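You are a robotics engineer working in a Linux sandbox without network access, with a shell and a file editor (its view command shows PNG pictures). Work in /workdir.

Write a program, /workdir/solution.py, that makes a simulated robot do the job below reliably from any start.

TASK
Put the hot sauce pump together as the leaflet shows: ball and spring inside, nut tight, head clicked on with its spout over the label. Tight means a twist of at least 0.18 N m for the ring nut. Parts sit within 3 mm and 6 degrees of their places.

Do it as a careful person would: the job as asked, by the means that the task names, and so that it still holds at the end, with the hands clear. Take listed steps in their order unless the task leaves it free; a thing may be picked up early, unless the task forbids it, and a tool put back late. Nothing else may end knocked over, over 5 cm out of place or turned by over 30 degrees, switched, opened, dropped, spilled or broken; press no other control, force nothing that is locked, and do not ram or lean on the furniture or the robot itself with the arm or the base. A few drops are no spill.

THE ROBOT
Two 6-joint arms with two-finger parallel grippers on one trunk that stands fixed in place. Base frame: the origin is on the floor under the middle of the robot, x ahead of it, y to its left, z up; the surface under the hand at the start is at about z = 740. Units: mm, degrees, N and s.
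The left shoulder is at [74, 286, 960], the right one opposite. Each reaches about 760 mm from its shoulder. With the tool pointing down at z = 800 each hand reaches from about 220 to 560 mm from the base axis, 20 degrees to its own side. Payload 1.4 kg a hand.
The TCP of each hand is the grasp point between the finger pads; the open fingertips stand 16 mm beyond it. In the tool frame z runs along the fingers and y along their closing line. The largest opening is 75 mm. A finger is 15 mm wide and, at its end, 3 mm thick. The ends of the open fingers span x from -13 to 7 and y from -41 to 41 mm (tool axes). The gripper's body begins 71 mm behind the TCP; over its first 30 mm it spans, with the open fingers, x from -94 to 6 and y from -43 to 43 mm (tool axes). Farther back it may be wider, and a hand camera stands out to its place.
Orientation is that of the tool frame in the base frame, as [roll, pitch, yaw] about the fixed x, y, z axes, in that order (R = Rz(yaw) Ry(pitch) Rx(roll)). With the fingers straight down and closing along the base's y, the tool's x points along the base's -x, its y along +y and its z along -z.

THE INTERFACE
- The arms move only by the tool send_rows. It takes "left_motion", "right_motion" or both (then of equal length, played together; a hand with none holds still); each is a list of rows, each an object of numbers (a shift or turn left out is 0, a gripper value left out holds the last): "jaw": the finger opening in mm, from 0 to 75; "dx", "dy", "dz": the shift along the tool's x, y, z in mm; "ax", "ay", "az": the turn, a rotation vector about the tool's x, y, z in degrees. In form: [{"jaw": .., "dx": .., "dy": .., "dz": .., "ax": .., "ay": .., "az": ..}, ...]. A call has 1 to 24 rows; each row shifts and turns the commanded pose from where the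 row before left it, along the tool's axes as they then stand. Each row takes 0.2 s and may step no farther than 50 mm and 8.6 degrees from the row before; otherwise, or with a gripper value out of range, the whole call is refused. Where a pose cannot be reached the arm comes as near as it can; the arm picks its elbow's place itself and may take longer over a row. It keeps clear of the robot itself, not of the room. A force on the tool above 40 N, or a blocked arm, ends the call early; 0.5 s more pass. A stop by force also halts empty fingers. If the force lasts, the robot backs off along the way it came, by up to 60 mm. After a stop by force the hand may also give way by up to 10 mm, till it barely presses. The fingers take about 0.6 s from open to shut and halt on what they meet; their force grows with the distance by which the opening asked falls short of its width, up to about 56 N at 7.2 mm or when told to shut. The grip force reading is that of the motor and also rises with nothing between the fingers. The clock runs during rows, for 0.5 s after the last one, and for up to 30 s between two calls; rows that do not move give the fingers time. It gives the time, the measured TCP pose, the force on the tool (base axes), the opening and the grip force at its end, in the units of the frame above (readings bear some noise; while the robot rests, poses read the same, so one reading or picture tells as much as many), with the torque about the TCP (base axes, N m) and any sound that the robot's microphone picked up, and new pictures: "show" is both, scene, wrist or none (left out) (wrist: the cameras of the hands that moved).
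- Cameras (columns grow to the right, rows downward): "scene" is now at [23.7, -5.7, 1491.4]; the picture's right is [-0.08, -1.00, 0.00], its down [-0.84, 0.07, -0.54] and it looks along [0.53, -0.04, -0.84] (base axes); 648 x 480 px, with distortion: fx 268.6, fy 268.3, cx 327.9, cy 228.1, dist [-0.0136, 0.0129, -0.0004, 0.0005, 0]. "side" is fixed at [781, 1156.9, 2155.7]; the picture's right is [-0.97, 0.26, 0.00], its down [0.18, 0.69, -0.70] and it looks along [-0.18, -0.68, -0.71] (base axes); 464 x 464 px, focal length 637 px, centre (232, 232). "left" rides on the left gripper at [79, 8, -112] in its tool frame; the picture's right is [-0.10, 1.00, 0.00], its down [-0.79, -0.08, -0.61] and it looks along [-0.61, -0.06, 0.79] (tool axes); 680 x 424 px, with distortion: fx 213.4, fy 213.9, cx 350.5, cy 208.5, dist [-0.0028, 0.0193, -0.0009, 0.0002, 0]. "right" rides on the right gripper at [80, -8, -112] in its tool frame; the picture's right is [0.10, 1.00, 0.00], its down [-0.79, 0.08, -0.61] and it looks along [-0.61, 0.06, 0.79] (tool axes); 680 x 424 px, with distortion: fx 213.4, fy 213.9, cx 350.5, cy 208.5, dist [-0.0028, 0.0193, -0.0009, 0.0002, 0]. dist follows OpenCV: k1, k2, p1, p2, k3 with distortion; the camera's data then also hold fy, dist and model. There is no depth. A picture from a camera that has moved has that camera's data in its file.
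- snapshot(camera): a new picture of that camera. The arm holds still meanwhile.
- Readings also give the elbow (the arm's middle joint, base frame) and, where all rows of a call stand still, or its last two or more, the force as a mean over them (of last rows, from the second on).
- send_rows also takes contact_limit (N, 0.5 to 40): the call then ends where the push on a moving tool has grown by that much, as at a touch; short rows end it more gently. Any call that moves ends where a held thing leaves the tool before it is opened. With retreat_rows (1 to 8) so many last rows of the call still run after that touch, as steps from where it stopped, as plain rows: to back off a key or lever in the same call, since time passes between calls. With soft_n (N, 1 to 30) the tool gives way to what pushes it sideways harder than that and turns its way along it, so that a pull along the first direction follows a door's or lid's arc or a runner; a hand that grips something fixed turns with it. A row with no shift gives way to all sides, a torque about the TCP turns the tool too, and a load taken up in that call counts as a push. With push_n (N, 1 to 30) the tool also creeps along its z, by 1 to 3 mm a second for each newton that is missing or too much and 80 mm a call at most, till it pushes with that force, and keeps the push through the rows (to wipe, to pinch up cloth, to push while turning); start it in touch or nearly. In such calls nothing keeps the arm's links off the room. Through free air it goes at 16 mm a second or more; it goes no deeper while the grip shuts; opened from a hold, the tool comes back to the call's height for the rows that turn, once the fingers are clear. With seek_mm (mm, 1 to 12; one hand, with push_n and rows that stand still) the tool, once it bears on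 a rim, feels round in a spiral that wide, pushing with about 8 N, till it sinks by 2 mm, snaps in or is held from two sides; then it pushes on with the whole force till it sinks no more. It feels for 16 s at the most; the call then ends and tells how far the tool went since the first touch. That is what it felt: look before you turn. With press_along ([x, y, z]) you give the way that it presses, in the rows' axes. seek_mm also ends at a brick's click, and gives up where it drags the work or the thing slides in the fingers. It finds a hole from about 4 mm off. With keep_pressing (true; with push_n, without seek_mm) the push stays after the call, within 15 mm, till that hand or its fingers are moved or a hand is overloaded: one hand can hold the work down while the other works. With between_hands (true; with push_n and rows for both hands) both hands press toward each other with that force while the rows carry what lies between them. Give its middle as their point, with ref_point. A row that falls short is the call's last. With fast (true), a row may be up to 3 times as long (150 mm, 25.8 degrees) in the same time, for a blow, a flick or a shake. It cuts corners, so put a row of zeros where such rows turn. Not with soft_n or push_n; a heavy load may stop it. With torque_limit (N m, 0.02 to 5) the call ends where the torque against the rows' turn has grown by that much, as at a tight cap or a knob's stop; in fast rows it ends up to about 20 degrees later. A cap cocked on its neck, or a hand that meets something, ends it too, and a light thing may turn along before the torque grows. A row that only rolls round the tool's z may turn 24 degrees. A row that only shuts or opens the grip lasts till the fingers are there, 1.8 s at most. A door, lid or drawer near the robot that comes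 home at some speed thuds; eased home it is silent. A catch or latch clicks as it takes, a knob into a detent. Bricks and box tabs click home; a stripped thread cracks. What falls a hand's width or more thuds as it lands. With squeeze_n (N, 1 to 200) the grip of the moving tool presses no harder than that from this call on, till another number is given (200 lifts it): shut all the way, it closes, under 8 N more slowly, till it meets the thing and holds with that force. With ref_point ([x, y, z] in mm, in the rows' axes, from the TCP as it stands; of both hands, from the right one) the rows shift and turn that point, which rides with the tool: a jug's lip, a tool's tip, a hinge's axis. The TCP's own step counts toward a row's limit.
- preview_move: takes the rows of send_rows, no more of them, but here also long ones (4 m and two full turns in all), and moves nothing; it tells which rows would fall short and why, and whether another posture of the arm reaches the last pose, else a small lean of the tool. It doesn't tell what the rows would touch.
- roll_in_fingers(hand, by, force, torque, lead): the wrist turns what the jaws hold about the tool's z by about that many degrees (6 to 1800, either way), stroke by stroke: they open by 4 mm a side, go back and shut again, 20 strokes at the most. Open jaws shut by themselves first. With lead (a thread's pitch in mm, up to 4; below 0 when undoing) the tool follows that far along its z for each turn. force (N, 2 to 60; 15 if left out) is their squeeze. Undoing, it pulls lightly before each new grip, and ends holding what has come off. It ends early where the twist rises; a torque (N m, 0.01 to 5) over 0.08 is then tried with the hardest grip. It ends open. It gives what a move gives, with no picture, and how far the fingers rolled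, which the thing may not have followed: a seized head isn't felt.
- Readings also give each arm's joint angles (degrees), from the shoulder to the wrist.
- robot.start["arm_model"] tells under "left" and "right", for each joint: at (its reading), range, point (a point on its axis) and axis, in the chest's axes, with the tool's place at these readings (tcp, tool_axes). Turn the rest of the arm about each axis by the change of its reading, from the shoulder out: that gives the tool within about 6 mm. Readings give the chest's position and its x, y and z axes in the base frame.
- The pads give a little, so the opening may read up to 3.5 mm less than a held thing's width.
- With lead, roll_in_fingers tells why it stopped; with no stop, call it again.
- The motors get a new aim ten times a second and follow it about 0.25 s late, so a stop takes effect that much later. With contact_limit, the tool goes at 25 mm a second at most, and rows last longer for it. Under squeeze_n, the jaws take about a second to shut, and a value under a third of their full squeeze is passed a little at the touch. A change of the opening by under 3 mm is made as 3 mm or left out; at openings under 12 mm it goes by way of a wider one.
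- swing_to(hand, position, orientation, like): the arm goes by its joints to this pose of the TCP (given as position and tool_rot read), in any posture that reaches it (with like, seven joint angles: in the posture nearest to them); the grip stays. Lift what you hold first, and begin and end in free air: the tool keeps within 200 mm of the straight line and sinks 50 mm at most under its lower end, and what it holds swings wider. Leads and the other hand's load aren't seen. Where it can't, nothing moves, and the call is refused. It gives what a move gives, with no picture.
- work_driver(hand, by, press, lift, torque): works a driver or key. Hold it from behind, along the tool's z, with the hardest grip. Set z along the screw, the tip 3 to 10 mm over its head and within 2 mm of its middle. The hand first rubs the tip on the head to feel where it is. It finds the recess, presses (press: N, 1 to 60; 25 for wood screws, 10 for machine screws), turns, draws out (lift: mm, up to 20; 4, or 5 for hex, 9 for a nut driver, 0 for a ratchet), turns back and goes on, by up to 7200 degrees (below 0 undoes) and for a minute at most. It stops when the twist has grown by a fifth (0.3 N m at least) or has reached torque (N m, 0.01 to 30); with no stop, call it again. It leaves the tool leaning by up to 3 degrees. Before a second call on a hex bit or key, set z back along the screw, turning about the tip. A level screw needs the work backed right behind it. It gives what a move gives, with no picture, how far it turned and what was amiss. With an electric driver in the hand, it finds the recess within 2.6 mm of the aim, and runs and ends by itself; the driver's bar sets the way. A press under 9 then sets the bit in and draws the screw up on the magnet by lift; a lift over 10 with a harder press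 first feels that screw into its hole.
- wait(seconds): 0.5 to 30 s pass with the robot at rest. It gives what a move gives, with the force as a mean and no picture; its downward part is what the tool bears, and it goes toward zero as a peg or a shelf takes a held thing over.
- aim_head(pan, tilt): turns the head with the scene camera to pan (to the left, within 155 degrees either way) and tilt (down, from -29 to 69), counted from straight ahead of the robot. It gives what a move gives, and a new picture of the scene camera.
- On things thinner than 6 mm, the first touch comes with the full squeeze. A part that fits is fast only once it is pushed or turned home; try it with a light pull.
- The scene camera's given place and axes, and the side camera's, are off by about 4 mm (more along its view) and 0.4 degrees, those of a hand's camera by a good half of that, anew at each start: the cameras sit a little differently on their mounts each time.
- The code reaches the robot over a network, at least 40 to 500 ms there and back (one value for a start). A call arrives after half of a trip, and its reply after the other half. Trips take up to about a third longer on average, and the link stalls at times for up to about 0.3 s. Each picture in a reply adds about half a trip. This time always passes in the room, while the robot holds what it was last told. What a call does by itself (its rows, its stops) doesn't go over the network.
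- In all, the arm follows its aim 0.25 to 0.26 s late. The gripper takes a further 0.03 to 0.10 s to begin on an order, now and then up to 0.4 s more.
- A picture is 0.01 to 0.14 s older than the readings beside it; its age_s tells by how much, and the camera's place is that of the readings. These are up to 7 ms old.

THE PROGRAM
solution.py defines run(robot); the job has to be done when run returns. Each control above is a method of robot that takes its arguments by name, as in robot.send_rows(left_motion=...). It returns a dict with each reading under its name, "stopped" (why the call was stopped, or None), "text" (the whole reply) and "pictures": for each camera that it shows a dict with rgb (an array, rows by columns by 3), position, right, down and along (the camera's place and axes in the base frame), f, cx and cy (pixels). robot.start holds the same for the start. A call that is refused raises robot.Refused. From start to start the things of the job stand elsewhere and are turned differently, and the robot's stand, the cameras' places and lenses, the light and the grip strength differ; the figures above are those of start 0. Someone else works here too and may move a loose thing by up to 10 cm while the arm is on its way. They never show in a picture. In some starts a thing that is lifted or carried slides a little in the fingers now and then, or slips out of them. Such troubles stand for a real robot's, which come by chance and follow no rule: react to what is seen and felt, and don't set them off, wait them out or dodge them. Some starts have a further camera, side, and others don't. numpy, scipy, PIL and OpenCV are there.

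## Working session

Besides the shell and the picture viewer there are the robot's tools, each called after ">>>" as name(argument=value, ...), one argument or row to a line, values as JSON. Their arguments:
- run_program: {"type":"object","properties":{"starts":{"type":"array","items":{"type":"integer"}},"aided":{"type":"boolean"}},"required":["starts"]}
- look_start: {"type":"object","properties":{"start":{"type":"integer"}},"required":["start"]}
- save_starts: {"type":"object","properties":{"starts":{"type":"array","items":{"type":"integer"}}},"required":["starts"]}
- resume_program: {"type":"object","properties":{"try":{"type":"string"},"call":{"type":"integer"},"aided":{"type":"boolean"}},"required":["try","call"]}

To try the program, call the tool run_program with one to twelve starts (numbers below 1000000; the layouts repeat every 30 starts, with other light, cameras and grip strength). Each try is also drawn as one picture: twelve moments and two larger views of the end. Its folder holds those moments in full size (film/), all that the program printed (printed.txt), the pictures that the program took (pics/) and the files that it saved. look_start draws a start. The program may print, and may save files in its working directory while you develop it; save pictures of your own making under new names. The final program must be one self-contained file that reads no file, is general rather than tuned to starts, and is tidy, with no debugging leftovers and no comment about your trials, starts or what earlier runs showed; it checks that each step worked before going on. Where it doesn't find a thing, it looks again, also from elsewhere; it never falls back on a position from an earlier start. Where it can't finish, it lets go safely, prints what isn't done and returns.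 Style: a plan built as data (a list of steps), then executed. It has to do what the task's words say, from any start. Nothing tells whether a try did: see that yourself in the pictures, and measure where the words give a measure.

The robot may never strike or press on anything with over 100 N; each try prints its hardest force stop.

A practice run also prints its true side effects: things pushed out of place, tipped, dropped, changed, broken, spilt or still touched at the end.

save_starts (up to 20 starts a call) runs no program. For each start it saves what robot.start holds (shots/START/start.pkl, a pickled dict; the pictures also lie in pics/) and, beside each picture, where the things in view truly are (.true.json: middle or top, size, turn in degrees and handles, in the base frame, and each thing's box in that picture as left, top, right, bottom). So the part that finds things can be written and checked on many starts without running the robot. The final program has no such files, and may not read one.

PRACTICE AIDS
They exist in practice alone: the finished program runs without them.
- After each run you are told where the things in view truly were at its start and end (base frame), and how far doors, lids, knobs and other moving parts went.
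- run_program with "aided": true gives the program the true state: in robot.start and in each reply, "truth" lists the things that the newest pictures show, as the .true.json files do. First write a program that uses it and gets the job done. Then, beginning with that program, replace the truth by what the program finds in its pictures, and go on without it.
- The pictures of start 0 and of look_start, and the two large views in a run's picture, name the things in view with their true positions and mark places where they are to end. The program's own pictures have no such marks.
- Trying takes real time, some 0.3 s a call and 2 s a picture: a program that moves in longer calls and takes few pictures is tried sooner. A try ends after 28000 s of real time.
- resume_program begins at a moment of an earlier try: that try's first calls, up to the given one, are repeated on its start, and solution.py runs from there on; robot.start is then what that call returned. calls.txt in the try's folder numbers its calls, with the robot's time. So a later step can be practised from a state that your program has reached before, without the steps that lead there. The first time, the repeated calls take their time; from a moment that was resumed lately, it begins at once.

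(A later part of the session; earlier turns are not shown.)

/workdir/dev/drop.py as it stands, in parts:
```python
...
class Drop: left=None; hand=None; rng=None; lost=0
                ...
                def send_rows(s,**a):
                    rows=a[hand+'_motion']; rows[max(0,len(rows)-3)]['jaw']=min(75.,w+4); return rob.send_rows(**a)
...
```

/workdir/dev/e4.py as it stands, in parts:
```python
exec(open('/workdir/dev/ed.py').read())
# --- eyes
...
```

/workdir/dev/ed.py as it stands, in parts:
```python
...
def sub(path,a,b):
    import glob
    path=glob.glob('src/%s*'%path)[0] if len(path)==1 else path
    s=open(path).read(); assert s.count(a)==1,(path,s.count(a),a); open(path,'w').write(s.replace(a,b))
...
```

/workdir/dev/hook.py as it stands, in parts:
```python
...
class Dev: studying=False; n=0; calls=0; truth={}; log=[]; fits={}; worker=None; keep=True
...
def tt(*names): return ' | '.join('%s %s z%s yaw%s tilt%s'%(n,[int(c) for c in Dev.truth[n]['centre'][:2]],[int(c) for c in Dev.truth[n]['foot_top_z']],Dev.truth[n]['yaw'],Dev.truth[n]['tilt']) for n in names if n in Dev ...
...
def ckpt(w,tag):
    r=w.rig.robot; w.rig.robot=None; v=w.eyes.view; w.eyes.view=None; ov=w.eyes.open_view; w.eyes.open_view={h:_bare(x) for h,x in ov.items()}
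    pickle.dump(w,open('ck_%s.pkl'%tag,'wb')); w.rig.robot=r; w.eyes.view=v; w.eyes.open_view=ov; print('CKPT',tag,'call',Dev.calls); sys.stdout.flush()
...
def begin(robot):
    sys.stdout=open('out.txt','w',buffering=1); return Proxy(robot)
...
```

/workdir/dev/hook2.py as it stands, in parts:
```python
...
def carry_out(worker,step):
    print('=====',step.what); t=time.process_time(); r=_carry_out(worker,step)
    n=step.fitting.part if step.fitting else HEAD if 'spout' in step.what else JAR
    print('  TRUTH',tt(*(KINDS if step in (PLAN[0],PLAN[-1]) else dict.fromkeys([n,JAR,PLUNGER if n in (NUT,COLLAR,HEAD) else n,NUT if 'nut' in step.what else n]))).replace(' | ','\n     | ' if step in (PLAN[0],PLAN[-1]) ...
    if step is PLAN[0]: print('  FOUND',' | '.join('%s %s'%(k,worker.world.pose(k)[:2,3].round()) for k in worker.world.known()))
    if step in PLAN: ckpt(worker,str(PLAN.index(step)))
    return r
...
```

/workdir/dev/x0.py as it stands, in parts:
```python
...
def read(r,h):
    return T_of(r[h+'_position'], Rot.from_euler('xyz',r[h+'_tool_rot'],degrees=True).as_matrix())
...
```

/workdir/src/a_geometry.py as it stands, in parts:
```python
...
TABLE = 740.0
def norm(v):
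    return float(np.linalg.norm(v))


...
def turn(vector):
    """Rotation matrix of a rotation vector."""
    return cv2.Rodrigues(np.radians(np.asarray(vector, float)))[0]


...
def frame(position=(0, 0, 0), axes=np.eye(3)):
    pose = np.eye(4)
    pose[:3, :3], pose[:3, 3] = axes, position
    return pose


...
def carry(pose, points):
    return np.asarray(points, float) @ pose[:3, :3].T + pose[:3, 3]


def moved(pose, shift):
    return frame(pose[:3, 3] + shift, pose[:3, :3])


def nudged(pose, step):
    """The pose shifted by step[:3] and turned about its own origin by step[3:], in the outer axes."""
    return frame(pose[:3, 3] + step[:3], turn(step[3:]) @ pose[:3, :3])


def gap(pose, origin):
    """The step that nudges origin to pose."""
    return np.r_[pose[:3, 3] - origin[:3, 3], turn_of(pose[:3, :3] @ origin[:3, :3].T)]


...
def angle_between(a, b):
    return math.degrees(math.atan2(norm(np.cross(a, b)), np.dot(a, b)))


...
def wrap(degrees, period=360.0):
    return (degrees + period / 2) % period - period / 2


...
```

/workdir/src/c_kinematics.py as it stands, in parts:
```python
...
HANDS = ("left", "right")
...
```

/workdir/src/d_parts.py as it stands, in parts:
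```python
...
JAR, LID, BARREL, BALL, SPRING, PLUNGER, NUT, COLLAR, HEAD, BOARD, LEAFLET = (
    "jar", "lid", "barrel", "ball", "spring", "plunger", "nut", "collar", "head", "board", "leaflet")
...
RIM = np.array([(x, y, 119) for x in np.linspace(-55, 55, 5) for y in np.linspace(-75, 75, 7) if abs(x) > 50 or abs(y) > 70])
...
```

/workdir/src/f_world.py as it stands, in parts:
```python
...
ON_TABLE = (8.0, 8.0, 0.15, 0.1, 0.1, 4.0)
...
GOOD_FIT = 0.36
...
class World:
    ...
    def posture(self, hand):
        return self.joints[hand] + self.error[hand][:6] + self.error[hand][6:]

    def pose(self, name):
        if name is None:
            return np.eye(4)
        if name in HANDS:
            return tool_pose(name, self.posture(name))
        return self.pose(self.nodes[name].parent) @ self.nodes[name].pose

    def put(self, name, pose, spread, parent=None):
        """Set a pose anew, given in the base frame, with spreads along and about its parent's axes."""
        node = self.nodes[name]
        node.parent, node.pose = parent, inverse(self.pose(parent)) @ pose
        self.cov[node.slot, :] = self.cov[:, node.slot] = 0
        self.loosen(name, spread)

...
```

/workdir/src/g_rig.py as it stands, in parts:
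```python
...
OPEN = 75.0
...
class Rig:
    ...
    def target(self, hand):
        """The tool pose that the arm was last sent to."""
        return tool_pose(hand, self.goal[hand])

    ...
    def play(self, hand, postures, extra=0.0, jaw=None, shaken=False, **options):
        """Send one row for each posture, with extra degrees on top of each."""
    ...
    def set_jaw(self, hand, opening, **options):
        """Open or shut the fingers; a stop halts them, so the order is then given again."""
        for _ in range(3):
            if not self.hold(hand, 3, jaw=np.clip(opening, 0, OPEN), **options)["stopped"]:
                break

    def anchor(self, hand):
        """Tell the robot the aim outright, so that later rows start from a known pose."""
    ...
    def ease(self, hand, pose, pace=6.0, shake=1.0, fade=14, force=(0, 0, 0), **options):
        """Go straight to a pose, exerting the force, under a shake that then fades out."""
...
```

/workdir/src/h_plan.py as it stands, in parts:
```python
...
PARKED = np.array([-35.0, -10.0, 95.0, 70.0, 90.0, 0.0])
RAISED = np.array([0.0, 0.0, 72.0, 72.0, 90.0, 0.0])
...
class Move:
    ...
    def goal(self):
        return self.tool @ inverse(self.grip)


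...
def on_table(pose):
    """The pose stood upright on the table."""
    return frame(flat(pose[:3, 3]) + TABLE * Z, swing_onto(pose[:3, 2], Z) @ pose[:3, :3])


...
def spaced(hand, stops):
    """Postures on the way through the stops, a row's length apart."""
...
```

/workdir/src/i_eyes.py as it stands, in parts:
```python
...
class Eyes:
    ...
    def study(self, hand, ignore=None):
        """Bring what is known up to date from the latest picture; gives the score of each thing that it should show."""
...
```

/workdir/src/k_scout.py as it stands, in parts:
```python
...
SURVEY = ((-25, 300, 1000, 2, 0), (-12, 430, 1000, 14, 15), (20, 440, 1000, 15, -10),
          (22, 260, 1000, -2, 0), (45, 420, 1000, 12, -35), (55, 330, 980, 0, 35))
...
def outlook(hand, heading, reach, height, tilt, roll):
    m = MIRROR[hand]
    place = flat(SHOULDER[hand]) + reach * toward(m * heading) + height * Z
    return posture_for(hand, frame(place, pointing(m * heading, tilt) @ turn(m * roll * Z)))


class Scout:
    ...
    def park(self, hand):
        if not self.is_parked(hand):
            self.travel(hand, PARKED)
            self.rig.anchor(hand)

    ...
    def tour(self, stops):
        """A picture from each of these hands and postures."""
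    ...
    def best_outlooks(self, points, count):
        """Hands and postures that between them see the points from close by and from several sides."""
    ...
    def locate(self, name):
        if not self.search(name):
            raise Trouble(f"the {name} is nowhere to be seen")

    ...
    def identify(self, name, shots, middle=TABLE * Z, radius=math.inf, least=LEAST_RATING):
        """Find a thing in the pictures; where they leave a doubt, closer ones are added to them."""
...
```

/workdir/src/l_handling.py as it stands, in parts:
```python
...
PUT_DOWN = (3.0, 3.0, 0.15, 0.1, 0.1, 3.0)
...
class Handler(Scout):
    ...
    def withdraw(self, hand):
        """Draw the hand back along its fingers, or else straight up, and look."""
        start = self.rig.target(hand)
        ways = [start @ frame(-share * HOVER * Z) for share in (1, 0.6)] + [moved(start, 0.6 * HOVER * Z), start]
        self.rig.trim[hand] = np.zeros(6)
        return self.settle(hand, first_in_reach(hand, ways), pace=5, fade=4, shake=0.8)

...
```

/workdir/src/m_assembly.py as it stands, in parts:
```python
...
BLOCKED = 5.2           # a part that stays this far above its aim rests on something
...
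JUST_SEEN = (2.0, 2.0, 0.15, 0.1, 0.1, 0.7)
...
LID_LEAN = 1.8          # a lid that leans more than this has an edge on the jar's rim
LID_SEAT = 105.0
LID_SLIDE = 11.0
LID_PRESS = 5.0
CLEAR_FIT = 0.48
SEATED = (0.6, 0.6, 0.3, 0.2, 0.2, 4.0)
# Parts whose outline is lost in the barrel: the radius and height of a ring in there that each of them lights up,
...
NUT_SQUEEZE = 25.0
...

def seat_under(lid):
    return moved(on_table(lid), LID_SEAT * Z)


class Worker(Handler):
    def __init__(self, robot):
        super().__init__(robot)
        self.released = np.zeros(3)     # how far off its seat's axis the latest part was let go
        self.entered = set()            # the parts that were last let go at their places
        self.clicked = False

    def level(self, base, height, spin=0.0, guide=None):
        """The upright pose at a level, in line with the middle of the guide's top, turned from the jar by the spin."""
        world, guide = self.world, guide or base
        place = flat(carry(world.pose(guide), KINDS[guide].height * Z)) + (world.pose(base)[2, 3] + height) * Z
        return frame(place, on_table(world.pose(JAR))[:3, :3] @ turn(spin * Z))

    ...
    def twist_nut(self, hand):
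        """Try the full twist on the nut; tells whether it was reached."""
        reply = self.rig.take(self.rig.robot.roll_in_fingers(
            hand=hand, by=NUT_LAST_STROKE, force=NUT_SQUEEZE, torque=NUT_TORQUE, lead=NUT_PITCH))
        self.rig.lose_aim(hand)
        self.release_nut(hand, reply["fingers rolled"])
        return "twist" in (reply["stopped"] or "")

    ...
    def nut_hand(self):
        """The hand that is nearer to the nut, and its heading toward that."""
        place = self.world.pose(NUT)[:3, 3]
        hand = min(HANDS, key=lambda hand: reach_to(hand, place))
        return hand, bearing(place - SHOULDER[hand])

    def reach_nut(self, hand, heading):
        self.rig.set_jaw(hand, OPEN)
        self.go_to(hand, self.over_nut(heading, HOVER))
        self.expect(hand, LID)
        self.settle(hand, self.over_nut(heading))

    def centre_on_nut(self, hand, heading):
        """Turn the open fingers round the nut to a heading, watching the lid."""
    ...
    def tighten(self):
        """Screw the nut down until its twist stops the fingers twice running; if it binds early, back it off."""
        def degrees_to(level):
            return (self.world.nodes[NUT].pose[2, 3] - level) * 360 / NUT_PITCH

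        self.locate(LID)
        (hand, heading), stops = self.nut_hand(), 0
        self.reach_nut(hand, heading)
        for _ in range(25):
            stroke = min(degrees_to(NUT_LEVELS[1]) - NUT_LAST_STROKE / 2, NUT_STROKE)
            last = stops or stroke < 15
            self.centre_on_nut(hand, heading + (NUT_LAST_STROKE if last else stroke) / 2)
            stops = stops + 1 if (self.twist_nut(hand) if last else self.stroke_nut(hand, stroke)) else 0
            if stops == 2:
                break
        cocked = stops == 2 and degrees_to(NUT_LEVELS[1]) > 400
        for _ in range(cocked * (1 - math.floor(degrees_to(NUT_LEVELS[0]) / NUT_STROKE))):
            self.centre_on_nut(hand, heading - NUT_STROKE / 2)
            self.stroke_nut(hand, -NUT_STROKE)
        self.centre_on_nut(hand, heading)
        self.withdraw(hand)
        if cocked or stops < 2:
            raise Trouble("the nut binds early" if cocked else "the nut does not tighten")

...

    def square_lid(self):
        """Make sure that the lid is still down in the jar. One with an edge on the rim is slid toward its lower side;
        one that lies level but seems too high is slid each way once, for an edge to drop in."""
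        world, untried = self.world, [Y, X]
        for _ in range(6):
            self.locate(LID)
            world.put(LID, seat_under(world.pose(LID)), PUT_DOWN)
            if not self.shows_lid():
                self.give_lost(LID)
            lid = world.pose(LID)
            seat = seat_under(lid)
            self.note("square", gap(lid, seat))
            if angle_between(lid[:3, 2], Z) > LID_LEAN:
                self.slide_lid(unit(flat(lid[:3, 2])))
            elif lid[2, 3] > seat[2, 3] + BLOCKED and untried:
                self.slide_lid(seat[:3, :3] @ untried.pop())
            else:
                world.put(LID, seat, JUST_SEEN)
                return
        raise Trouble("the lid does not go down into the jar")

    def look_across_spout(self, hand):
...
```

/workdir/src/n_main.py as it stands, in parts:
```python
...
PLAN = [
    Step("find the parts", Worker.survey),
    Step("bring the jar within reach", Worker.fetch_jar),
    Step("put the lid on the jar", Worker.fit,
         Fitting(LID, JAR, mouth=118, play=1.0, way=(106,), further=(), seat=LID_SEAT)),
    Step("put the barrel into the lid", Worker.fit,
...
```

```bash
cd /workdir && cat src/k_scout.py; sed -n 1,99p src/d_parts.py | grep -n -i -E "jar|lid|nut|RIM" 
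```

```text
# --------------------------------------------------------------------------- going round and searching

# Heading toward the middle, reach, height, tilt and roll of the tool for a first look over the table.
SURVEY = ((-25, 300, 1000, 2, 0), (-12, 430, 1000, 14, 15), (20, 440, 1000, 15, -10),
          (22, 260, 1000, -2, 0), (45, 420, 1000, 12, -35), (55, 330, 980, 0, 35))
OUTLOOKS = [(heading, reach, height, np.interp(reach, (300, 540), (0, 35)), roll) for heading, reach, height, roll in
            itertools.product(range(-45, 76, 15), range(220, 541, 80), (905, 990), (-55, 0, 55))]
NEARBY = 170.0
SURE_FIT = 0.56
GOOD_RATING = 0.62
LEAST_RATING = 0.52


def outlook(hand, heading, reach, height, tilt, roll):
    m = MIRROR[hand]
    place = flat(SHOULDER[hand]) + reach * toward(m * heading) + height * Z
    return posture_for(hand, frame(place, pointing(m * heading, tilt) @ turn(m * roll * Z)))


class Scout:
    def __init__(self, robot):
        self.world = World()
        self.rig = Rig(robot, self.world)
        self.eyes = Eyes(self.rig, self.world)
        self.planner = Planner(self.world)
        self.finder = Finder(self.world)
        self.last_seen = {}

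    def note(self, *things):
        pass

    def travel(self, hand, posture, **options):
        rig = self.rig
        if room_in_joints(posture) < -2:
            raise Trouble(f"the {hand} arm cannot reach that far")
        rig.trim[hand] = np.zeros(6)
        rig.play(hand, self.planner.route(hand, rig.goal[hand], posture, rig.width(hand)), **options)

    def is_parked(self, hand):
        return np.abs(self.rig.goal[hand] - PARKED).max() < 5

    def park(self, hand):
        if not self.is_parked(hand):
            self.travel(hand, PARKED)
            self.rig.anchor(hand)

    def go_to(self, hand, pose):
        """Make way for a hand, take it to a pose and look from there."""
        self.park(other_hand(hand))
        self.travel(hand, posture_for(hand, pose))
        self.rig.anchor(hand)
        return self.settle(hand, pose, fade=8)

    def settle(self, hand, pose, **options):
        """Ease to a pose in free air and look from there."""
        self.rig.ease(hand, pose, show="wrist", **options)
        self.rig.learn_sag(hand)
        return self.eyes.study(hand)

    def tour(self, stops):
        """A picture from each of these hands and postures."""
        shots = []
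        for hand, posture in sorted(stops, key=lambda stop: (stop[0], stop[1][0])):
            self.park(other_hand(hand))
            if self.rig.width(hand) < OPEN - 3:
                self.rig.set_jaw(hand, OPEN)
            self.travel(hand, posture, show="wrist")
            self.eyes.study(hand)
            shots.append(Shot(hand, self.world.joints[hand], self.eyes.view))
        return shots

    def visible(self, hand, tool, points):
        """Which of the points a hand's camera would show from a tool pose."""
        world = self.world
        camera = tool @ world.nodes[camera_of(hand)].pose
        seen = self.eyes.open_view[hand].shows(carry(inverse(camera), points))
        for name in world.known():
            back = inverse(tool @ world.nodes[name].pose if name == world.held_by(hand) else world.pose(name))
            seen[seen] = KINDS[name].shape.depth(carry(back, camera[:3, 3]), carry(back, points[seen])) < 0.5
        return seen

    def best_outlooks(self, points, count):
        """Hands and postures that between them see the points from close by and from several sides."""
        world, obstacles, stops, sight = self.world, self.planner.obstacles(), [], []
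        for hand in HANDS:
            postures = np.array([outlook(hand, *entry) for entry in OUTLOOKS])
            postures = postures[room_in_joints(postures) > 5]
            for posture in postures[self.planner.clearance(hand, postures, hand_spheres(OPEN), obstacles) > 28]:
                tool = tool_pose(hand, posture)
                distances = np.linalg.norm(points - carry(tool, world.nodes[camera_of(hand)].pose[:3, 3]), axis=1)
                stops.append((hand, posture))
                sight.append(self.visible(hand, tool, points) * np.minimum(230 / distances, 1) ** 2)
        chosen, sight, wanted = [], np.array(sight), np.ones(len(points))
        places = np.array([tool_pose(*stop)[:3, 3] for stop in stops])
        for _ in range(count):
            best = (sight @ wanted).argmax()
            chosen.append(stops[best])
            wanted = wanted * (1 - 0.7 * sight[best])
            sight[np.linalg.norm(places - places[best], axis=1) < 70] *= 0.1
        return chosen

    def lose(self, name):
        """Note that a thing, with all that it carries, is not where it was thought to be."""
        world = self.world
        self.last_seen[name] = place = world.pose(name)[:3, 3]
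        if name == world.root(JAR):
            top = max(world.pose(part)[2, 3] + KINDS[part].height for part in world.known() if world.root(part) == name)
            self.planner.shunned[name] = (Shape([Round(195, TABLE, top)]), frame(flat(place)), math.inf)
        world.forget(name)

    def doubt(self, name):
        """Note that a thing could not be taken where it seemed to be."""
        if self.world.nodes[name].parent is None:
            self.finder.misses[name].append(self.world.pose(name))
            self.lose(name)

    def search(self, name):
        """Unless a thing is known, look for it: round its last place, then all over the table. Tells if it is known."""
        world, shots = self.world, []
        likely = self.last_seen.get(name, world.pose(BOARD)[:3, 3] if BOARD in world.known() else None)
        for middle, radius, count, least in ((likely, NEARBY, 5, GOOD_RATING), (TABLE * Z, math.inf, 14, LEAST_RATING)):
            if name not in world.known() and middle is not None:
                cells = GROUND[:170:10, ::10].reshape(-1, 3) + 20 * Z
                cells = cells[np.linalg.norm((cells - middle)[:, :2], axis=1) < 0.7 * radius]
                shots += self.tour(self.best_outlooks(cells, count)) if len(cells) else []
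                self.identify(name, shots, middle, radius, least)
        return name in world.known()

    def locate(self, name):
        if not self.search(name):
            raise Trouble(f"the {name} is nowhere to be seen")

    def locate_all(self):
        """Find whatever is missing, so that nothing gets put on it or pushed into it."""
        for name, kind in KINDS.items():
            if kind.pinch:
                self.locate(name)

    def identify(self, name, shots, middle=TABLE * Z, radius=math.inf, least=LEAST_RATING):
        """Find a thing in the pictures; where they leave a doubt, closer ones are added to them."""
        found = self.finder.candidates(name, shots, middle, radius)
        self.note("found", name, found)
        rivals = [other for other in found if other.rating() > found[0].rating() - 0.12][:3]
        if found and (found[0].score < SURE_FIT or any(distinct(name, found[0].pose, other.pose) for other in rivals)):
            places = np.array([carry(other.pose, KINDS[name].height / 2 * Z) for other in rivals])
            shots += self.tour(self.best_outlooks(places, 4))
            found = self.finder.candidates(name, shots, middle, radius)
            self.note("found", name, found)
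        if found:
            best = found[0] if found[0].score > SURE_FIT else self.finder.reconsidered(name, found[:3], shots)
            self.note("best", name, best)
            if best.rating() > least:
                self.finder.accept(name, best, shots)
                self.planner.shunned.pop(name, None)
                if name == self.world.root(JAR):
                    self.find_label(shots)

    def find_label(self, shots):
        """Turn the jar's frame so that the label is on its -y side."""
        world, vote = self.world, self.finder.label_vote(shots)
        if abs(vote) < 0.1:
            sides = carry(world.pose(JAR), [(0, -85, 65), (0, 85, 65)])
            vote = self.finder.label_vote(shots + self.tour(self.best_outlooks(sides, 4)))
        self.note("label vote", vote)
        if vote < 0:
            node = world.nodes[world.root(JAR)]
            node.pose = node.pose @ frame(axes=turn(180 * Z))

    def survey(self):
        rig = self.rig
        for hand in HANDS:
            rig.anchor(hand)
            rig.play(hand, spaced(hand, [rig.goal[hand], np.r_[PARKED[0], RAISED[1:]]]))
            self.park(hand)
        shots = self.tour([(hand, outlook(hand, *entry)) for hand in HANDS for entry in SURVEY])
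        for name in KINDS:
            if name == LEAFLET:
                for guess in self.finder.guesses(name, shots, TABLE * Z, math.inf)[:1]:
                    self.world.put(name, guess.pose, ON_TABLE)
            elif name not in self.world.known():
                self.identify(name, shots)
        self.world.table = self.finder.table_corners(shots)
        self.note("table", self.world.table.tolist())
        self.locate_all()


49:    return Round(radius, 0, norm(end - start), rims="", at=frame(start, swing_onto(Z, end - start)))
53:    return Round(radius, 14, top, radius - 3, rims="high", at=frame((x, y, 0)))
56:JAR, LID, BARREL, BALL, SPRING, PLUNGER, NUT, COLLAR, HEAD, BOARD, LEAFLET = (
57:    "jar", "lid", "barrel", "ball", "spring", "plunger", "nut", "collar", "head", "board", "leaflet")
59:    LID: Kind(Shape([Block(56, 76, 8, 12, creases=False), Round(21, 12, 30, 17.1)], DARK), 30, 94, "dark",
63:    JAR: Kind(Shape([Pot(55, 75, 0, 113)], BRIGHT), 113, 93, "texture",
67:    NUT: Kind(Shape([Round(25.2, 0, 20.5, 21.5, mouths="low"), Round(22, 17, 20.5, 8.05, "", "high")], DARK), 21, 25, "dark",
82:                        Round(16.4, 30, 101.5, 14.3, rims=""), Round(19.8, 101.5, 104, 14.3)]), 104, 20, "pale",
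85:    PLUNGER: Kind(Shape([Round(13.2, 0, 15.4), Round(6.85, 15.4, 81, rims="high")]), 81, 13, "pale",
95:BULKY = (LID, BOARD, JAR, LEAFLET)
96:RIM = np.array([(x, y, 119) for x in np.linspace(-55, 55, 5) for y in np.linspace(-75, 75, 7) if abs(x) > 50 or abs(y) > 70])
```

```bash
cd /workdir && cat dev/x6.py; cat dev/hook2.py; sed -n 58,70p src/d_parts.py; cat dev/ed.py; cat build.sh; for d in runs/05[5-9]_start3007; do awk '{if($4=="roll_in_fingers") printf "%s(%.0fs) ", $1, $2-p; p=$2}' $d/calls.txt; echo $d; done
```

```text
def tl(w,tag): print('>>>>',tag,tt(LID,JAR)); sys.stdout.flush()
def unseat(w,dx,dy,dyaw):
    rig,W=w.rig,w.world; hand,heading=w.nut_hand(); heading+=wrap(bearing(W.pose(LID)[:3,1])-heading,180)
    w.reach_nut(hand,heading); w.centre_on_nut(hand,heading); s=rig.target(hand); A=W.pose(LID)[:3,:3]
    rig.set_jaw(hand,0,squeeze_n=45)
    rig.ease(hand,moved(s,17*Z),pace=2,shake=.4,fade=4)
    rig.ease(hand,nudged(s,np.r_[A@(dx,dy,17),0,0,dyaw]),pace=2,shake=.6,fade=6)
    rig.ease(hand,nudged(s,np.r_[A@(dx,dy,8),0,0,dyaw]),pace=2,shake=.4,fade=4)
    rig.set_jaw(hand,OPEN); W.loosen(LID,ON_THE_RIM); w.centre_on_nut(hand,heading); w.withdraw(hand)
CASES=[(0,0,4),(7,0,0),(3,-4,3),(0,0,-5),(-4,1,-2)]
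def run(robot):
    robot=begin(robot); Dev.keep=False
    try:
        w=restore(robot,CK)
        for c in CASES:
            if any(c): unseat(w,*c)
            tl(w,'unseated %s'%(c,)); carry_out(w,Step('square',Worker.square_lid)); tl(w,'result')
    except Exception: traceback.print_exc(file=sys.stdout)
_sl=Worker.slide_lid
def _sl2(self,way):
    tl(self,'before slide %s'%(self.world.pose(LID)[:3,:3].T@way)); _sl(self,way); tl(self,'after slide')
Worker.slide_lid=_sl2


_carry_out=carry_out
def carry_out(worker,step):
    print('=====',step.what); t=time.process_time(); r=_carry_out(worker,step)
    n=step.fitting.part if step.fitting else HEAD if 'spout' in step.what else JAR
    print('  TRUTH',tt(*(KINDS if step in (PLAN[0],PLAN[-1]) else dict.fromkeys([n,JAR,PLUNGER if n in (NUT,COLLAR,HEAD) else n,NUT if 'nut' in step.what else n]))).replace(' | ','\n     | ' if step in (PLAN[0],PLAN[-1]) else ' | '),'cpu %.0f'%(time.process_time()-t))
    if step is PLAN[0]: print('  FOUND',' | '.join('%s %s'%(k,worker.world.pose(k)[:2,3].round()) for k in worker.world.known()))
    if step in PLAN: ckpt(worker,str(PLAN.index(step)))
    return r
for _c,_k,_i in ((Handler,'pick',0),(Handler,'set_down',1),(Handler,'drag_jar',None)):
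    def _w(f=getattr(_c,_k),k=_k,i=_i):
        def g(self,*a,**kw):
            try: return f(self,*a,**kw)
            finally: print('   after',k,tt(JAR if i is None else a[i]))
        return g
    setattr(_c,_k,_w())
_ti=Trouble.__init__
def _tinit(s,*a): _ti(s,*a); print('  !! TROUBLE',*a,'@',' < '.join(f.name for f in traceback.extract_stack()[-2:-8:-1] if f.name not in ('g','_s')))
Trouble.__init__=_tinit
_rec=Handler.recover
def _r2(self):
    e=sys.exc_info(); print('  recover; truth:',tt(*[n for n in KINDS if n not in (LEAFLET,BOARD)])); return _rec(self)
Handler.recover=_r2
def _traced(f):
    def g(*a):
        try: return f(*a)
        except Trouble: raise
        except Exception: print('  !! EXC'); traceback.print_exc(file=sys.stdout); raise
    return g
for _st in PLAN: _st.skill=_traced(_st.skill)
Handler.recover=_traced(Handler.recover)
KINDS = {
    LID: Kind(Shape([Block(56, 76, 8, 12, creases=False), Round(21, 12, 30, 17.1)], DARK), 30, 94, "dark",
              [Stance((11,), [Pinch(22, 42, 7, floor=13.5, squeeze=200)])], symmetry=180, plate=12),
    BOARD: Kind(Shape([Block(80, 65, 0, 14), socket(-45, 35.5, 15, 44), socket(45, 35.5, 17, 26),
                       socket(-45, -35.5, 16.5, 26)], BLUE), 44, 103, "blue", [Stance((13,))], symmetry=360, plate=14),
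    JAR: Kind(Shape([Pot(55, 75, 0, 113)], BRIGHT), 113, 93, "texture",
              [Stance((112,), [Pinch(102, 4, 8, squeeze=200)])], symmetry=180),
    LEAFLET: Kind(Shape([Block(210, 25, 0, 306, at=frame(axes=turn(-30 * X)) @ frame(25 * Y)),
                         Block(225, 120, 0, 5, at=frame(115 * Y))]), 265, 290, "white", [Stance((8,))], symmetry=360),
    NUT: Kind(Shape([Round(25.2, 0, 20.5, 21.5, mouths="low"), Round(22, 17, 20.5, 8.05, "", "high")], DARK), 21, 25, "dark",
              [Stance((18,), [Pinch(11, 50, 7, floor=2, squeeze=45)]),
               Stance((25,), [Pinch(10, 50, 7, floor=2, squeeze=45), Pinch(10.2, 20.5, -4, endwise=True)], 90, 25.2),
               Stance((18,), [Pinch(8, 50, 7, floor=-9, squeeze=45)], 180, 20.5, handicap=0.09)]),
import os; os.chdir('/workdir')
def sub(path,a,b):
    import glob
    path=glob.glob('src/%s*'%path)[0] if len(path)==1 else path
    s=open(path).read(); assert s.count(a)==1,(path,s.count(a),a); open(path,'w').write(s.replace(a,b))
def cut(path,a,b,new):
    import glob
    path=glob.glob('src/%s*'%path)[0] if len(path)==1 else path
    s=open(path).read(); i=s.index(a); j=s.index(b,i) if b else len(s); open(path,'w').write(s[:i]+new+s[j:])
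#!/bin/bash
# build.sh [dev files...]
cd /workdir; cat src/*.py "$@" > solution.py; python - <<'P'
s=open('/workdir/solution.py').read().rstrip('\n')+'\n'; open('/workdir/solution.py','w').write(s); compile(s,'solution.py','exec'); print(len(s.splitlines()),'lines')
P
433(16s) 437(15s) runs/058_start3007
```

```bash
cd /workdir && cat > solution.py <<'E'
def brief(r):
    print(r['text'][:900]); print([(t['name'],t['centre'],t['yaw'],t.get('tilt')) for t in r.get('truth',[]) if 'lid' in t['name'] or 'jar' in t['name']]); print('-----')
def run(robot):
    brief(robot.start)
    brief(robot.roll_in_fingers(hand='left', by=40.0, force=25.0, torque=0.25, lead=3.0))
    brief(robot.send_rows(left_motion=[{'jaw':75.0}]*3, show='wrist'))
E
```

```text
(no output)
```

>>> resume_program(
  try="064_start3037",
  call=492,
  aided=true,
)

```text
start 3037: the program ran to its end; ended at 1500 s after 2 calls; force stops 1, the hardest at 40 N; side effects: none; picture: runs/065_start3037/film.png
truly, at the start (base frame, mm): steel sauce jar middle [633.0, -53.0, 796.0], turned -175.0 degrees; pump lid middle [704.0, 198.0, 755.0], turned 98.0 degrees; pump barrel middle [406.0, -117.0, 792.0], turned -60.0 degrees; valve ball middle [433.0, -51.0, 747.0], turned -170.0 degrees; pump spring middle [520.0, -505.0, 760.0], turned -70.0 degrees; pump plunger middle [448.0, -349.0, 780.0], turned -141.0 degrees; portion collar middle [453.0, 198.0, 747.0], turned -36.0 degrees; ring nut middle [652.0, -505.0, 750.0], turned 9.0 degrees; spout head middle [544.0, 154.0, 754.0], turned 17.0 degrees; drying board middle [488.0, -212.0, 762.0], turned -92.0 degrees
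truly, at the end (base frame, mm): steel sauce jar middle [309.0, 53.0, 796.0], turned 175.0 degrees; pump lid middle [309.0, 53.0, 860.0], turned -5.0 degrees; pump barrel middle [309.0, 53.0, 826.0], turned -45.0 degrees; pump spring middle [309.0, 52.0, 825.0], turned 0.0 degrees; pump plunger middle [309.0, 52.0, 885.0], turned -91.0 degrees; portion collar middle [453.0, 198.0, 747.0], turned -36.0 degrees; ring nut middle [309.0, 53.0, 871.0], turned 73.0 degrees; spout head middle [331.0, 279.0, 754.0], turned -58.0 degrees; drying board middle [488.0, -212.0, 762.0], turned -92.0 degrees
ght_moment: [-0.02, -0.01, 0.03]
right_width: 74.8
right_grip_force: 0.1
right_joint angles: [-32.8, -10.2, 0.0, 94.1, 66.4, 91.1, -4.6]
right_elbow: [38.1, -285.1, 1219.9]
left joints allow a turn about the tool's z of: [140.0, -100.0]
chest position: [-0.4, -0.1, 960.0]
chest axes: [[1.0, 0.0, 0.0], [0.0, 1.0, 0.0], [0.0, 0.0, 1.0]]
head pan, tilt: [-6.6, 55.0]
stops so far: 1, the hardest at 40 N
[('steel sauce jar', [309.0, 53.0, 796.0], 175.0, 0), ('pump lid', [308.0, 53.0, 860.0], -5.0, 0)]
-----
clock: 1498.8
left_position: [306.9, 53.3, 882.5]
left_tool_rot: [-177.9, 0.9, 145.7]
left_wrist_force: [0.2, -0.6, 0.2]
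left_mean force: [0.37, -0.32, -0.02]
left_moment: [0.0, -0.02, -0.03]
left_width: 74.1
left_grip_force: 0.1
left_joint angles: [43.0, 28.2, 0.0, 91.5, 59.1, 88.0, 8.6]
left_elbow: [165.9, 201.0, 1192.9]
right_position: [301.0, -463.7, 1075.1]
right_tool_rot: [-176.3, 29.5, 152.4]
right_wrist_force: [0.4, 0.7, 0.1]
right_mean force: [-0.15, -0.1, 0.07]
right_moment: [0.0, -0.01, 0.0]
right_width: 74.8
right_grip_force: 0.1
right_joint angles: [-32.8, -10.2, 0.0, 94.1, 66.4, 91.1, -4.6]
right_elbow: [38.1, -285.1, 1219.9]
chest position: [-0.4, -0.1, 960.0]
chest axes: [[1.0, 0.0, 0.0], [0.0, 1.0, 0.0], [0.0, 0.0, 1.0]]
head pan, tilt: [-6.6, 55.0]
stops so far: 1, the hardest at 40 N
fingers rolled: 2.0
strokes: 2
stopped: the twist at the wrist rose to the torque aske
[('steel sauce jar', [309.0, 53.0, 796.0], 175.0, 0), ('pump lid', [309.0, 53.0, 860.0], -5.0, 0)]
-----
clock: 1500.0
left_position: [306.9, 53.3, 882.5]
left_tool_rot: [-177.9, 0.9, 145.7]
left_wrist_force: [-0.2, 0.6, -0.2]
left_mean force: [0.4, -0.11, 0.01]
left_moment: [0.0, -0.06, 0.0]
left_width: 74.1
left_grip_force: 0.1
left_joint angles: [43.0, 28.2, 0.0, 91.5, 59.1, 88.0, 8.6]
left_elbow: [165.9, 201.0, 1192.9]
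right_position: [301.0, -463.7, 1075.1]
right_tool_rot: [-176.3, 29.5, 152.4]
right_wrist_force: [1.0, -0.3, 0.6]
right_mean force: [-0.03, -0.03, -0.04]
right_moment: [-0.04, 0.02, -0.03]
right_width: 74.8
right_grip_force: 0.1
right_joint angles: [-32.8, -10.2, 0.0, 94.1, 66.5, 91.1, -4.6]
right_elbow: [38.1, -285.1, 1219.9]
left joints allow a turn about the tool's z of: [130.0, -110.0]
chest position: [-0.4, -0.1, 960.0]
chest axes: [[1.0, 0.0, 0.0], [0.0, 1.0, 0.0], [0.0, 0.0, 1.0]]
head pan, tilt: [-6.6, 55.0]
stops so far: 1, the hardest at 40 N
[('steel sauce jar', [309.0, 53.0, 796.0], 175.0, 0), ('pump lid', [309.0, 53.0, 860.0], -5.0, 0)]
-----
```

```bash
cd /workdir && python - <<'E'
exec(open('/workdir/dev/ed.py').read())
sub('m','''LID_PRESS = 5.0
''','''LID_PRESS = 5.0
LID_HOP = 10.0          # lifted this far, a lid that lies on the jar's rim is clear of it
''')
sub('m','''def seat_under(lid):
    return moved(on_table(lid), LID_SEAT * Z)
''','''def seat_under(lid):
    return moved(on_table(lid), LID_SEAT * Z)


def way_onto(jar, lid):
    """The level shift and turn that take the lid into line with the jar."""
    step = gap(on_table(jar), on_table(lid))
    return np.r_[step[:2], 0, 0, 0, wrap(step[5], 180)]


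def in_line(jar, lid):
    way = way_onto(jar, lid)
    return norm(way[:2]) < 8 and abs(way[5]) < 5
''')
sub('m','''        self.clicked = False

''','''        self.jar_place = None           # where the jar stood at the nut's latest twist, until the lid is seen to be down
        self.clicked = False

''')
sub('m','''tells whether it was reached."""
''','''tells whether it was reached."""
        self.jar_place = self.world.pose(JAR)
''')
sub('m','''        """Screw the nut down until its twist stops the fingers twice running; if it binds early, back it off."""
''','''        """Screw the nut down until its twist stops the fingers twice running; if it binds early, back it off.
        Where the full twist is not reached, the lid may have come up, and is seen to before the next one."""
''')
sub('m','''        self.locate(LID)
        (hand, heading), stops = self.nut_hand(), 0
''','''        self.locate(LID)
        if self.jar_place is not None:
            self.square_lid()
        (hand, heading), stops = self.nut_hand(), 0
''')
sub('m','''            if stops == 2:
                break
''','''            if stops == 2:
                break
            if last and not stops:
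                self.withdraw(hand)
                self.square_lid()
                self.reach_nut(hand, heading)
''')
sub('m','''    def square_lid(self):
        """Make sure that the lid is still down in the jar. One with an edge on the rim is slid toward its lower side;
        one that lies level but seems too high is slid each way once, for an edge to drop in."""
''','''    def jar_stayed(self):
        """Tell whether the jar is seen to have stayed behind while a twist took the lid along."""
        world, under_lid, sightings = self.world, self.world.nodes[JAR].pose, 0
        if self.jar_place is None or in_line(self.jar_place, world.pose(LID)):
            return False
        world.put(JAR, on_table(self.jar_place), PUT_DOWN)
        self.eyes.ignored.discard(JAR)
        try:
            for stop in self.best_outlooks(carry(self.jar_place, RIM), 4):
                self.tour([stop])
                sightings += self.eyes.scores.get(JAR, 0) > GOOD_FIT
            self.jar_place = world.pose(JAR) if sightings > 1 else None
        finally:
            world.put(JAR, world.pose(LID) @ under_lid, np.full(6, 0.01), LID)
            self.eyes.ignored.add(JAR)
        return sightings > 1 and not in_line(self.jar_place, world.pose(LID))

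    def return_lid(self):
        """Lift the lid a little by the nut, bring it into line with the jar and press it in."""
        rig, world, (hand, heading) = self.rig, self.world, self.nut_hand()
        heading -= way_onto(self.jar_place, world.pose(LID))[5] / 2
        way = way_onto(self.jar_place, world.pose(LID))
        self.reach_nut(hand, heading)
        self.centre_on_nut(hand, heading)
        start = rig.target(hand)
        rig.set_jaw(hand, 0, squeeze_n=2 * NUT_SQUEEZE)
        rig.ease(hand, moved(start, LID_HOP * Z), pace=2, shake=0.4, fade=4)
        rig.ease(hand, moved(nudged(start, way), LID_HOP * Z), pace=6, shake=0.7, fade=8)
        rig.ease(hand, moved(nudged(start, way), -BLOCKED * Z), pace=1.5, shake=0.9, fade=10, force=-LID_PRESS * Z)
        rig.goal[hand] = world.posture(hand)
        rig.ease(hand, rig.target(hand), shake=0.4, fade=4)
        rig.set_jaw(hand, OPEN)
        world.put(LID, seat_under(self.jar_place), PUT_DOWN)
        self.withdraw(hand)

    def square_lid(self):
        """Make sure that the lid is still down in the jar. One that has swung round is brought back; one with an edge on
        the rim is slid toward its lower side; one that seems too high is slid each way once, for an edge to drop in."""
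''')
sub('m','''            if angle_between(lid[:3, 2], Z) > LID_LEAN:
                self.slide_lid''','''            if self.jar_stayed():
                self.return_lid()
            elif angle_between(lid[:3, 2], Z) > LID_LEAN:
                self.slide_lid''')
sub('m','''                world.put(LID, seat, JUST_SEEN)
                return
''','''                world.put(LID, seat, JUST_SEEN)
                self.jar_place = None
                return
''')
sub('m','''        heading -= way_onto(self.jar_place, world.pose(LID))[5] / 2
        way = way_onto(self.jar_place, world.pose(LID))
''','''        way = way_onto(self.jar_place, world.pose(LID))
        heading -= way[5] / 2
''')
E
grep -n -A4 -E "^def (wrap|gap|nudged|on_table|pointing|moved|bearing)\b" src/*.py | cut -d- -f3- | head -60
cat > dev/x8.py <<'E'
def tl(w,tag): print('>>>>',tag,tt(LID,JAR)); sys.stdout.flush()
def unseat(w,hand,dx,dy,dyaw):
    rig=w.rig; s=rig.target(hand)
    rig.set_jaw(hand,0,squeeze_n=45)
    rig.ease(hand,moved(s,17*Z),pace=3,shake=.4,fade=2)
    rig.ease(hand,nudged(s,np.r_[dx,dy,17,0,0,dyaw]),pace=12,shake=.6,fade=4)
    rig.ease(hand,nudged(s,np.r_[dx,dy,6,0,0,dyaw]),pace=3,shake=.4,fade=3)
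    rig.set_jaw(hand,OPEN); rig.anchor(hand)
CASES=[(26,-9,-45),(3,2,-13)]
_tw=Worker.twist_nut
def _tw2(self,hand):
    if not CASES: return _tw(self,hand)
    self.jar_place=self.world.pose(JAR); unseat(self,hand,*CASES.pop(0)); return False
Worker.twist_nut=_tw2
for _k in ('slide_lid','return_lid','jar_stayed'):
    def _w(f=getattr(Worker,_k),k=_k):
        def g(self,*a):
            tl(self,'before '+k); r=f(self,*a); tl(self,'after %s %s %s'%(k,r,None if self.jar_place is None else way_onto(self.jar_place,self.world.pose(LID)))); return r
        return g
    setattr(Worker,_k,_w())
def run(robot):
    robot=begin(robot); Dev.keep=False
    try:
        robot.start=robot.send_rows(left_motion=[{'dz':-20.0}]*4,show='both')
        w=Worker(robot); W=w.world; rig=w.rig
        rig.anchor('left'); rig.anchor('right')
        for h in HANDS: w.eyes.study(h)
        rig.play('left',spaced('left',[rig.goal['left'],np.r_[PARKED[0],RAISED[1:]]])); w.park('left'); w.park('right')
        shots=w.tour([('left',outlook('left',*e)) for e in SURVEY[:5]]+[('right',outlook('right',*e)) for e in SURVEY[2:5]])
        for n in (BOARD,HEAD): w.identify(n,shots)
        j=Dev.truth[JAR]; jar=frame([*j['centre'][:2],TABLE],turn(Z*j['yaw']))
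        W.put(LID,seat_under(jar),ON_TABLE); W.put(JAR,jar,np.full(6,.01),LID)
        for st in PLAN[3:8]:
            f=st.fitting; W.put(f.part,w.level(f.base,f.seat if f.part!=NUT else 16),SEATED,f.base)
        w.eyes.ignored|={JAR,BALL,SPRING,NUT}
        w.square_lid(); ckpt(w,'set'); tl(w,'set up')
        carry_out(w,PLAN[8]); carry_out(w,PLAN[9]); tl(w,'result')
    except Exception: traceback.print_exc(file=sys.stdout)
E
./build.sh dev/hook.py dev/hook2.py dev/x8.py
```

```text
src/a_geometry.py:51:def moved(pose, shift):
    return frame(pose[:3, 3] + shift, pose[:3, :3])


src/a_geometry.py:55:def nudged(pose, step):
    """The pose shifted by step[:3] and turned about its own origin by step[3:], in the outer axes."""
    return frame(pose[:3, 3] + step[:3], turn(step[3:]) @ pose[:3, :3])


src/a_geometry.py:60:def gap(pose, origin):
    """The step that nudges origin to pose."""
    return np.r_[pose[:3, 3] - origin[:3, 3], turn_of(pose[:3, :3] @ origin[:3, :3].T)]



src/a_geometry.py:77:def bearing(v):
    return math.degrees(math.atan2(v[1], v[0]))


def toward(degrees):

src/a_geometry.py:85:def wrap(degrees, period=360.0):
    return (degrees + period / 2) % period - period / 2


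def flat(v):

src/c_kinematics.py:84:def pointing(heading, tilt):
    """Tool axes with the fingers down, leaning by tilt toward the heading, and the camera behind them."""
    return about(2, heading) @ about(1, -np.asarray(tilt, float)) @ np.diag([-1.0, 1.0, -1.0])



src/h_plan.py:72:def on_table(pose):
    """The pose stood upright on the table."""
    return frame(flat(pose[:3, 3]) + TABLE * Z, swing_onto(pose[:3, 2], Z) @ pose[:3, :3])


2986 lines
```

>>> resume_program(
  try="064_start3037",
  call=492,
  aided=true,
)

```text
start 3037: the program ran to its end; ended at 1486 s after 1 calls; force stops 0; side effects: none; picture: runs/066_start3037/film.png
truly, at the start (base frame, mm): steel sauce jar middle [633.0, -53.0, 796.0], turned -175.0 degrees; pump lid middle [704.0, 198.0, 755.0], turned 98.0 degrees; pump barrel middle [406.0, -117.0, 792.0], turned -60.0 degrees; valve ball middle [433.0, -51.0, 747.0], turned -170.0 degrees; pump spring middle [520.0, -505.0, 760.0], turned -70.0 degrees; pump plunger middle [448.0, -349.0, 780.0], turned -141.0 degrees; portion collar middle [453.0, 198.0, 747.0], turned -36.0 degrees; ring nut middle [652.0, -505.0, 750.0], turned 9.0 degrees; spout head middle [544.0, 154.0, 754.0], turned 17.0 degrees; drying board middle [488.0, -212.0, 762.0], turned -92.0 degrees
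truly, at the end (base frame, mm): steel sauce jar middle [309.0, 53.0, 796.0], turned 175.0 degrees; pump lid middle [308.0, 53.0, 860.0], turned -5.0 degrees; pump plunger middle [309.0, 53.0, 885.0], turned -91.0 degrees; portion collar middle [453.0, 198.0, 747.0], turned -36.0 degrees; ring nut middle [308.0, 53.0, 871.0], turned 73.0 degrees; spout head middle [331.0, 279.0, 754.0], turned -58.0 degrees; drying board middle [488.0, -212.0, 762.0], turned -92.0 degrees
```

```bash
cd /workdir && cat runs/066_start3037/out.txt | tail -20
```

```text
Traceback (most recent call last):
  File "solution.py", line 2973, in run
    w=Worker(robot); W=w.world; rig=w.rig
  File "solution.py", line 2381, in __init__
    super().__init__(robot)
    ~~~~~~~~~~~~~~~~^^^^^^^
  File "solution.py", line 2087, in __init__
    super().__init__(robot)
    ~~~~~~~~~~~~~~~~^^^^^^^
  File "solution.py", line 1904, in __init__
    self.eyes = Eyes(self.rig, self.world)
                ~~~~^^^^^^^^^^^^^^^^^^^^^^
  File "solution.py", line 1561, in __init__
    picture = rig.reply["pictures"][hand]
              ~~~~~~~~~~~~~~~~~~~~~^^^^^^
KeyError: 'right'
```

```bash
cd /workdir && sed -i "s/robot.send_rows(left_motion=\[{'dz':-20.0}\]\*4,show='both')/robot.send_rows(left_motion=[{'dz':-20.0}]*4,right_motion=[{'dz':-0.5}]*4,show='wrist')/" dev/x8.py && ./build.sh dev/hook.py dev/hook2.py dev/x8.py
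```

```text
2986 lines
```

>>> resume_program(
  try="064_start3037",
  call=492,
  aided=true,
)

```text
start 3037: the program ran to its end; ended at 1487 s after 3 calls; force stops 0; side effects: none; picture: runs/067_start3037/film.png
truly, at the start (base frame, mm): steel sauce jar middle [633.0, -53.0, 796.0], turned -175.0 degrees; pump lid middle [704.0, 198.0, 755.0], turned 98.0 degrees; pump barrel middle [406.0, -117.0, 792.0], turned -60.0 degrees; valve ball middle [433.0, -51.0, 747.0], turned -170.0 degrees; pump spring middle [520.0, -505.0, 760.0], turned -70.0 degrees; pump plunger middle [448.0, -349.0, 780.0], turned -141.0 degrees; portion collar middle [453.0, 198.0, 747.0], turned -36.0 degrees; ring nut middle [652.0, -505.0, 750.0], turned 9.0 degrees; spout head middle [544.0, 154.0, 754.0], turned 17.0 degrees; drying board middle [488.0, -212.0, 762.0], turned -92.0 degrees
truly, at the end (base frame, mm): steel sauce jar middle [309.0, 53.0, 796.0], turned 175.0 degrees; pump lid middle [308.0, 53.0, 860.0], turned -5.0 degrees; pump plunger middle [309.0, 53.0, 885.0], turned -91.0 degrees; portion collar middle [453.0, 198.0, 747.0], turned -36.0 degrees; ring nut middle [308.0, 53.0, 871.0], turned 73.0 degrees; spout head middle [331.0, 279.0, 754.0], turned -58.0 degrees; drying board middle [488.0, -212.0, 762.0], turned -92.0 degrees
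```

```bash
cd /workdir; cut -c1-200 runs/067_start3037/out.txt | head -220
```

```text
Traceback (most recent call last):
  File "solution.py", line 2975, in run
    for h in HANDS: w.eyes.study(h)
                    ~~~~~~~~~~~~^^^
  File "solution.py", line 2889, in _s
    Dev.studying=True; r=_study(self,hand,*a,**k); v=self.view; Dev.studying=False
                         ~~~~~~^^^^^^^^^^^^^^^^^^
  File "solution.py", line 1583, in study
    self.hand, self.view, self.scores = hand, self.develop(hand), {}
                                              ~~~~~~~~~~~~^^^^^^
  File "solution.py", line 1569, in develop
    view = View(self.rig.reply["pictures"][hand])
                ~~~~~~~~~~~~~~~~~~~~~~~~~~^^^^^^
KeyError: 'left'
```

```bash
cd /workdir && python - <<'E'
s=open('dev/x8.py').read()
s=s.replace("""        rig.anchor('left'); rig.anchor('right')
        for h in HANDS: w.eyes.study(h)
""","""        for h in HANDS: w.eyes.study(h)
        rig.anchor('left'); rig.anchor('right')
""")
open('dev/x8.py','w').write(s)
E
./build.sh dev/hook.py dev/hook2.py dev/x8.py
```

```text
2986 lines
```

>>> resume_program(
  try="064_start3037",
  call=492,
  aided=true,
)

```text
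start 3037: the program ran to its end; ended at 2198 s after 220 calls; force stops 0; side effects: none; picture: runs/068_start3037/film.png
truly, at the start (base frame, mm): steel sauce jar middle [633.0, -53.0, 796.0], turned -175.0 degrees; pump lid middle [704.0, 198.0, 755.0], turned 98.0 degrees; pump barrel middle [406.0, -117.0, 792.0], turned -60.0 degrees; valve ball middle [433.0, -51.0, 747.0], turned -170.0 degrees; pump spring middle [520.0, -505.0, 760.0], turned -70.0 degrees; pump plunger middle [448.0, -349.0, 780.0], turned -141.0 degrees; portion collar middle [453.0, 198.0, 747.0], turned -36.0 degrees; ring nut middle [652.0, -505.0, 750.0], turned 9.0 degrees; spout head middle [544.0, 154.0, 754.0], turned 17.0 degrees; drying board middle [488.0, -212.0, 762.0], turned -92.0 degrees
truly, at the end (base frame, mm): steel sauce jar middle [309.0, 53.0, 796.0], turned 175.0 degrees; pump lid middle [308.0, 53.0, 860.0], turned -5.0 degrees; pump plunger middle [309.0, 52.0, 885.0], turned -91.0 degrees; portion collar middle [453.0, 198.0, 747.0], turned -36.0 degrees; ring nut middle [308.0, 53.0, 871.0], turned 71.0 degrees; spout head middle [331.0, 279.0, 754.0], turned -58.0 degrees; drying board middle [488.0, -212.0, 762.0], turned -92.0 degrees
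```

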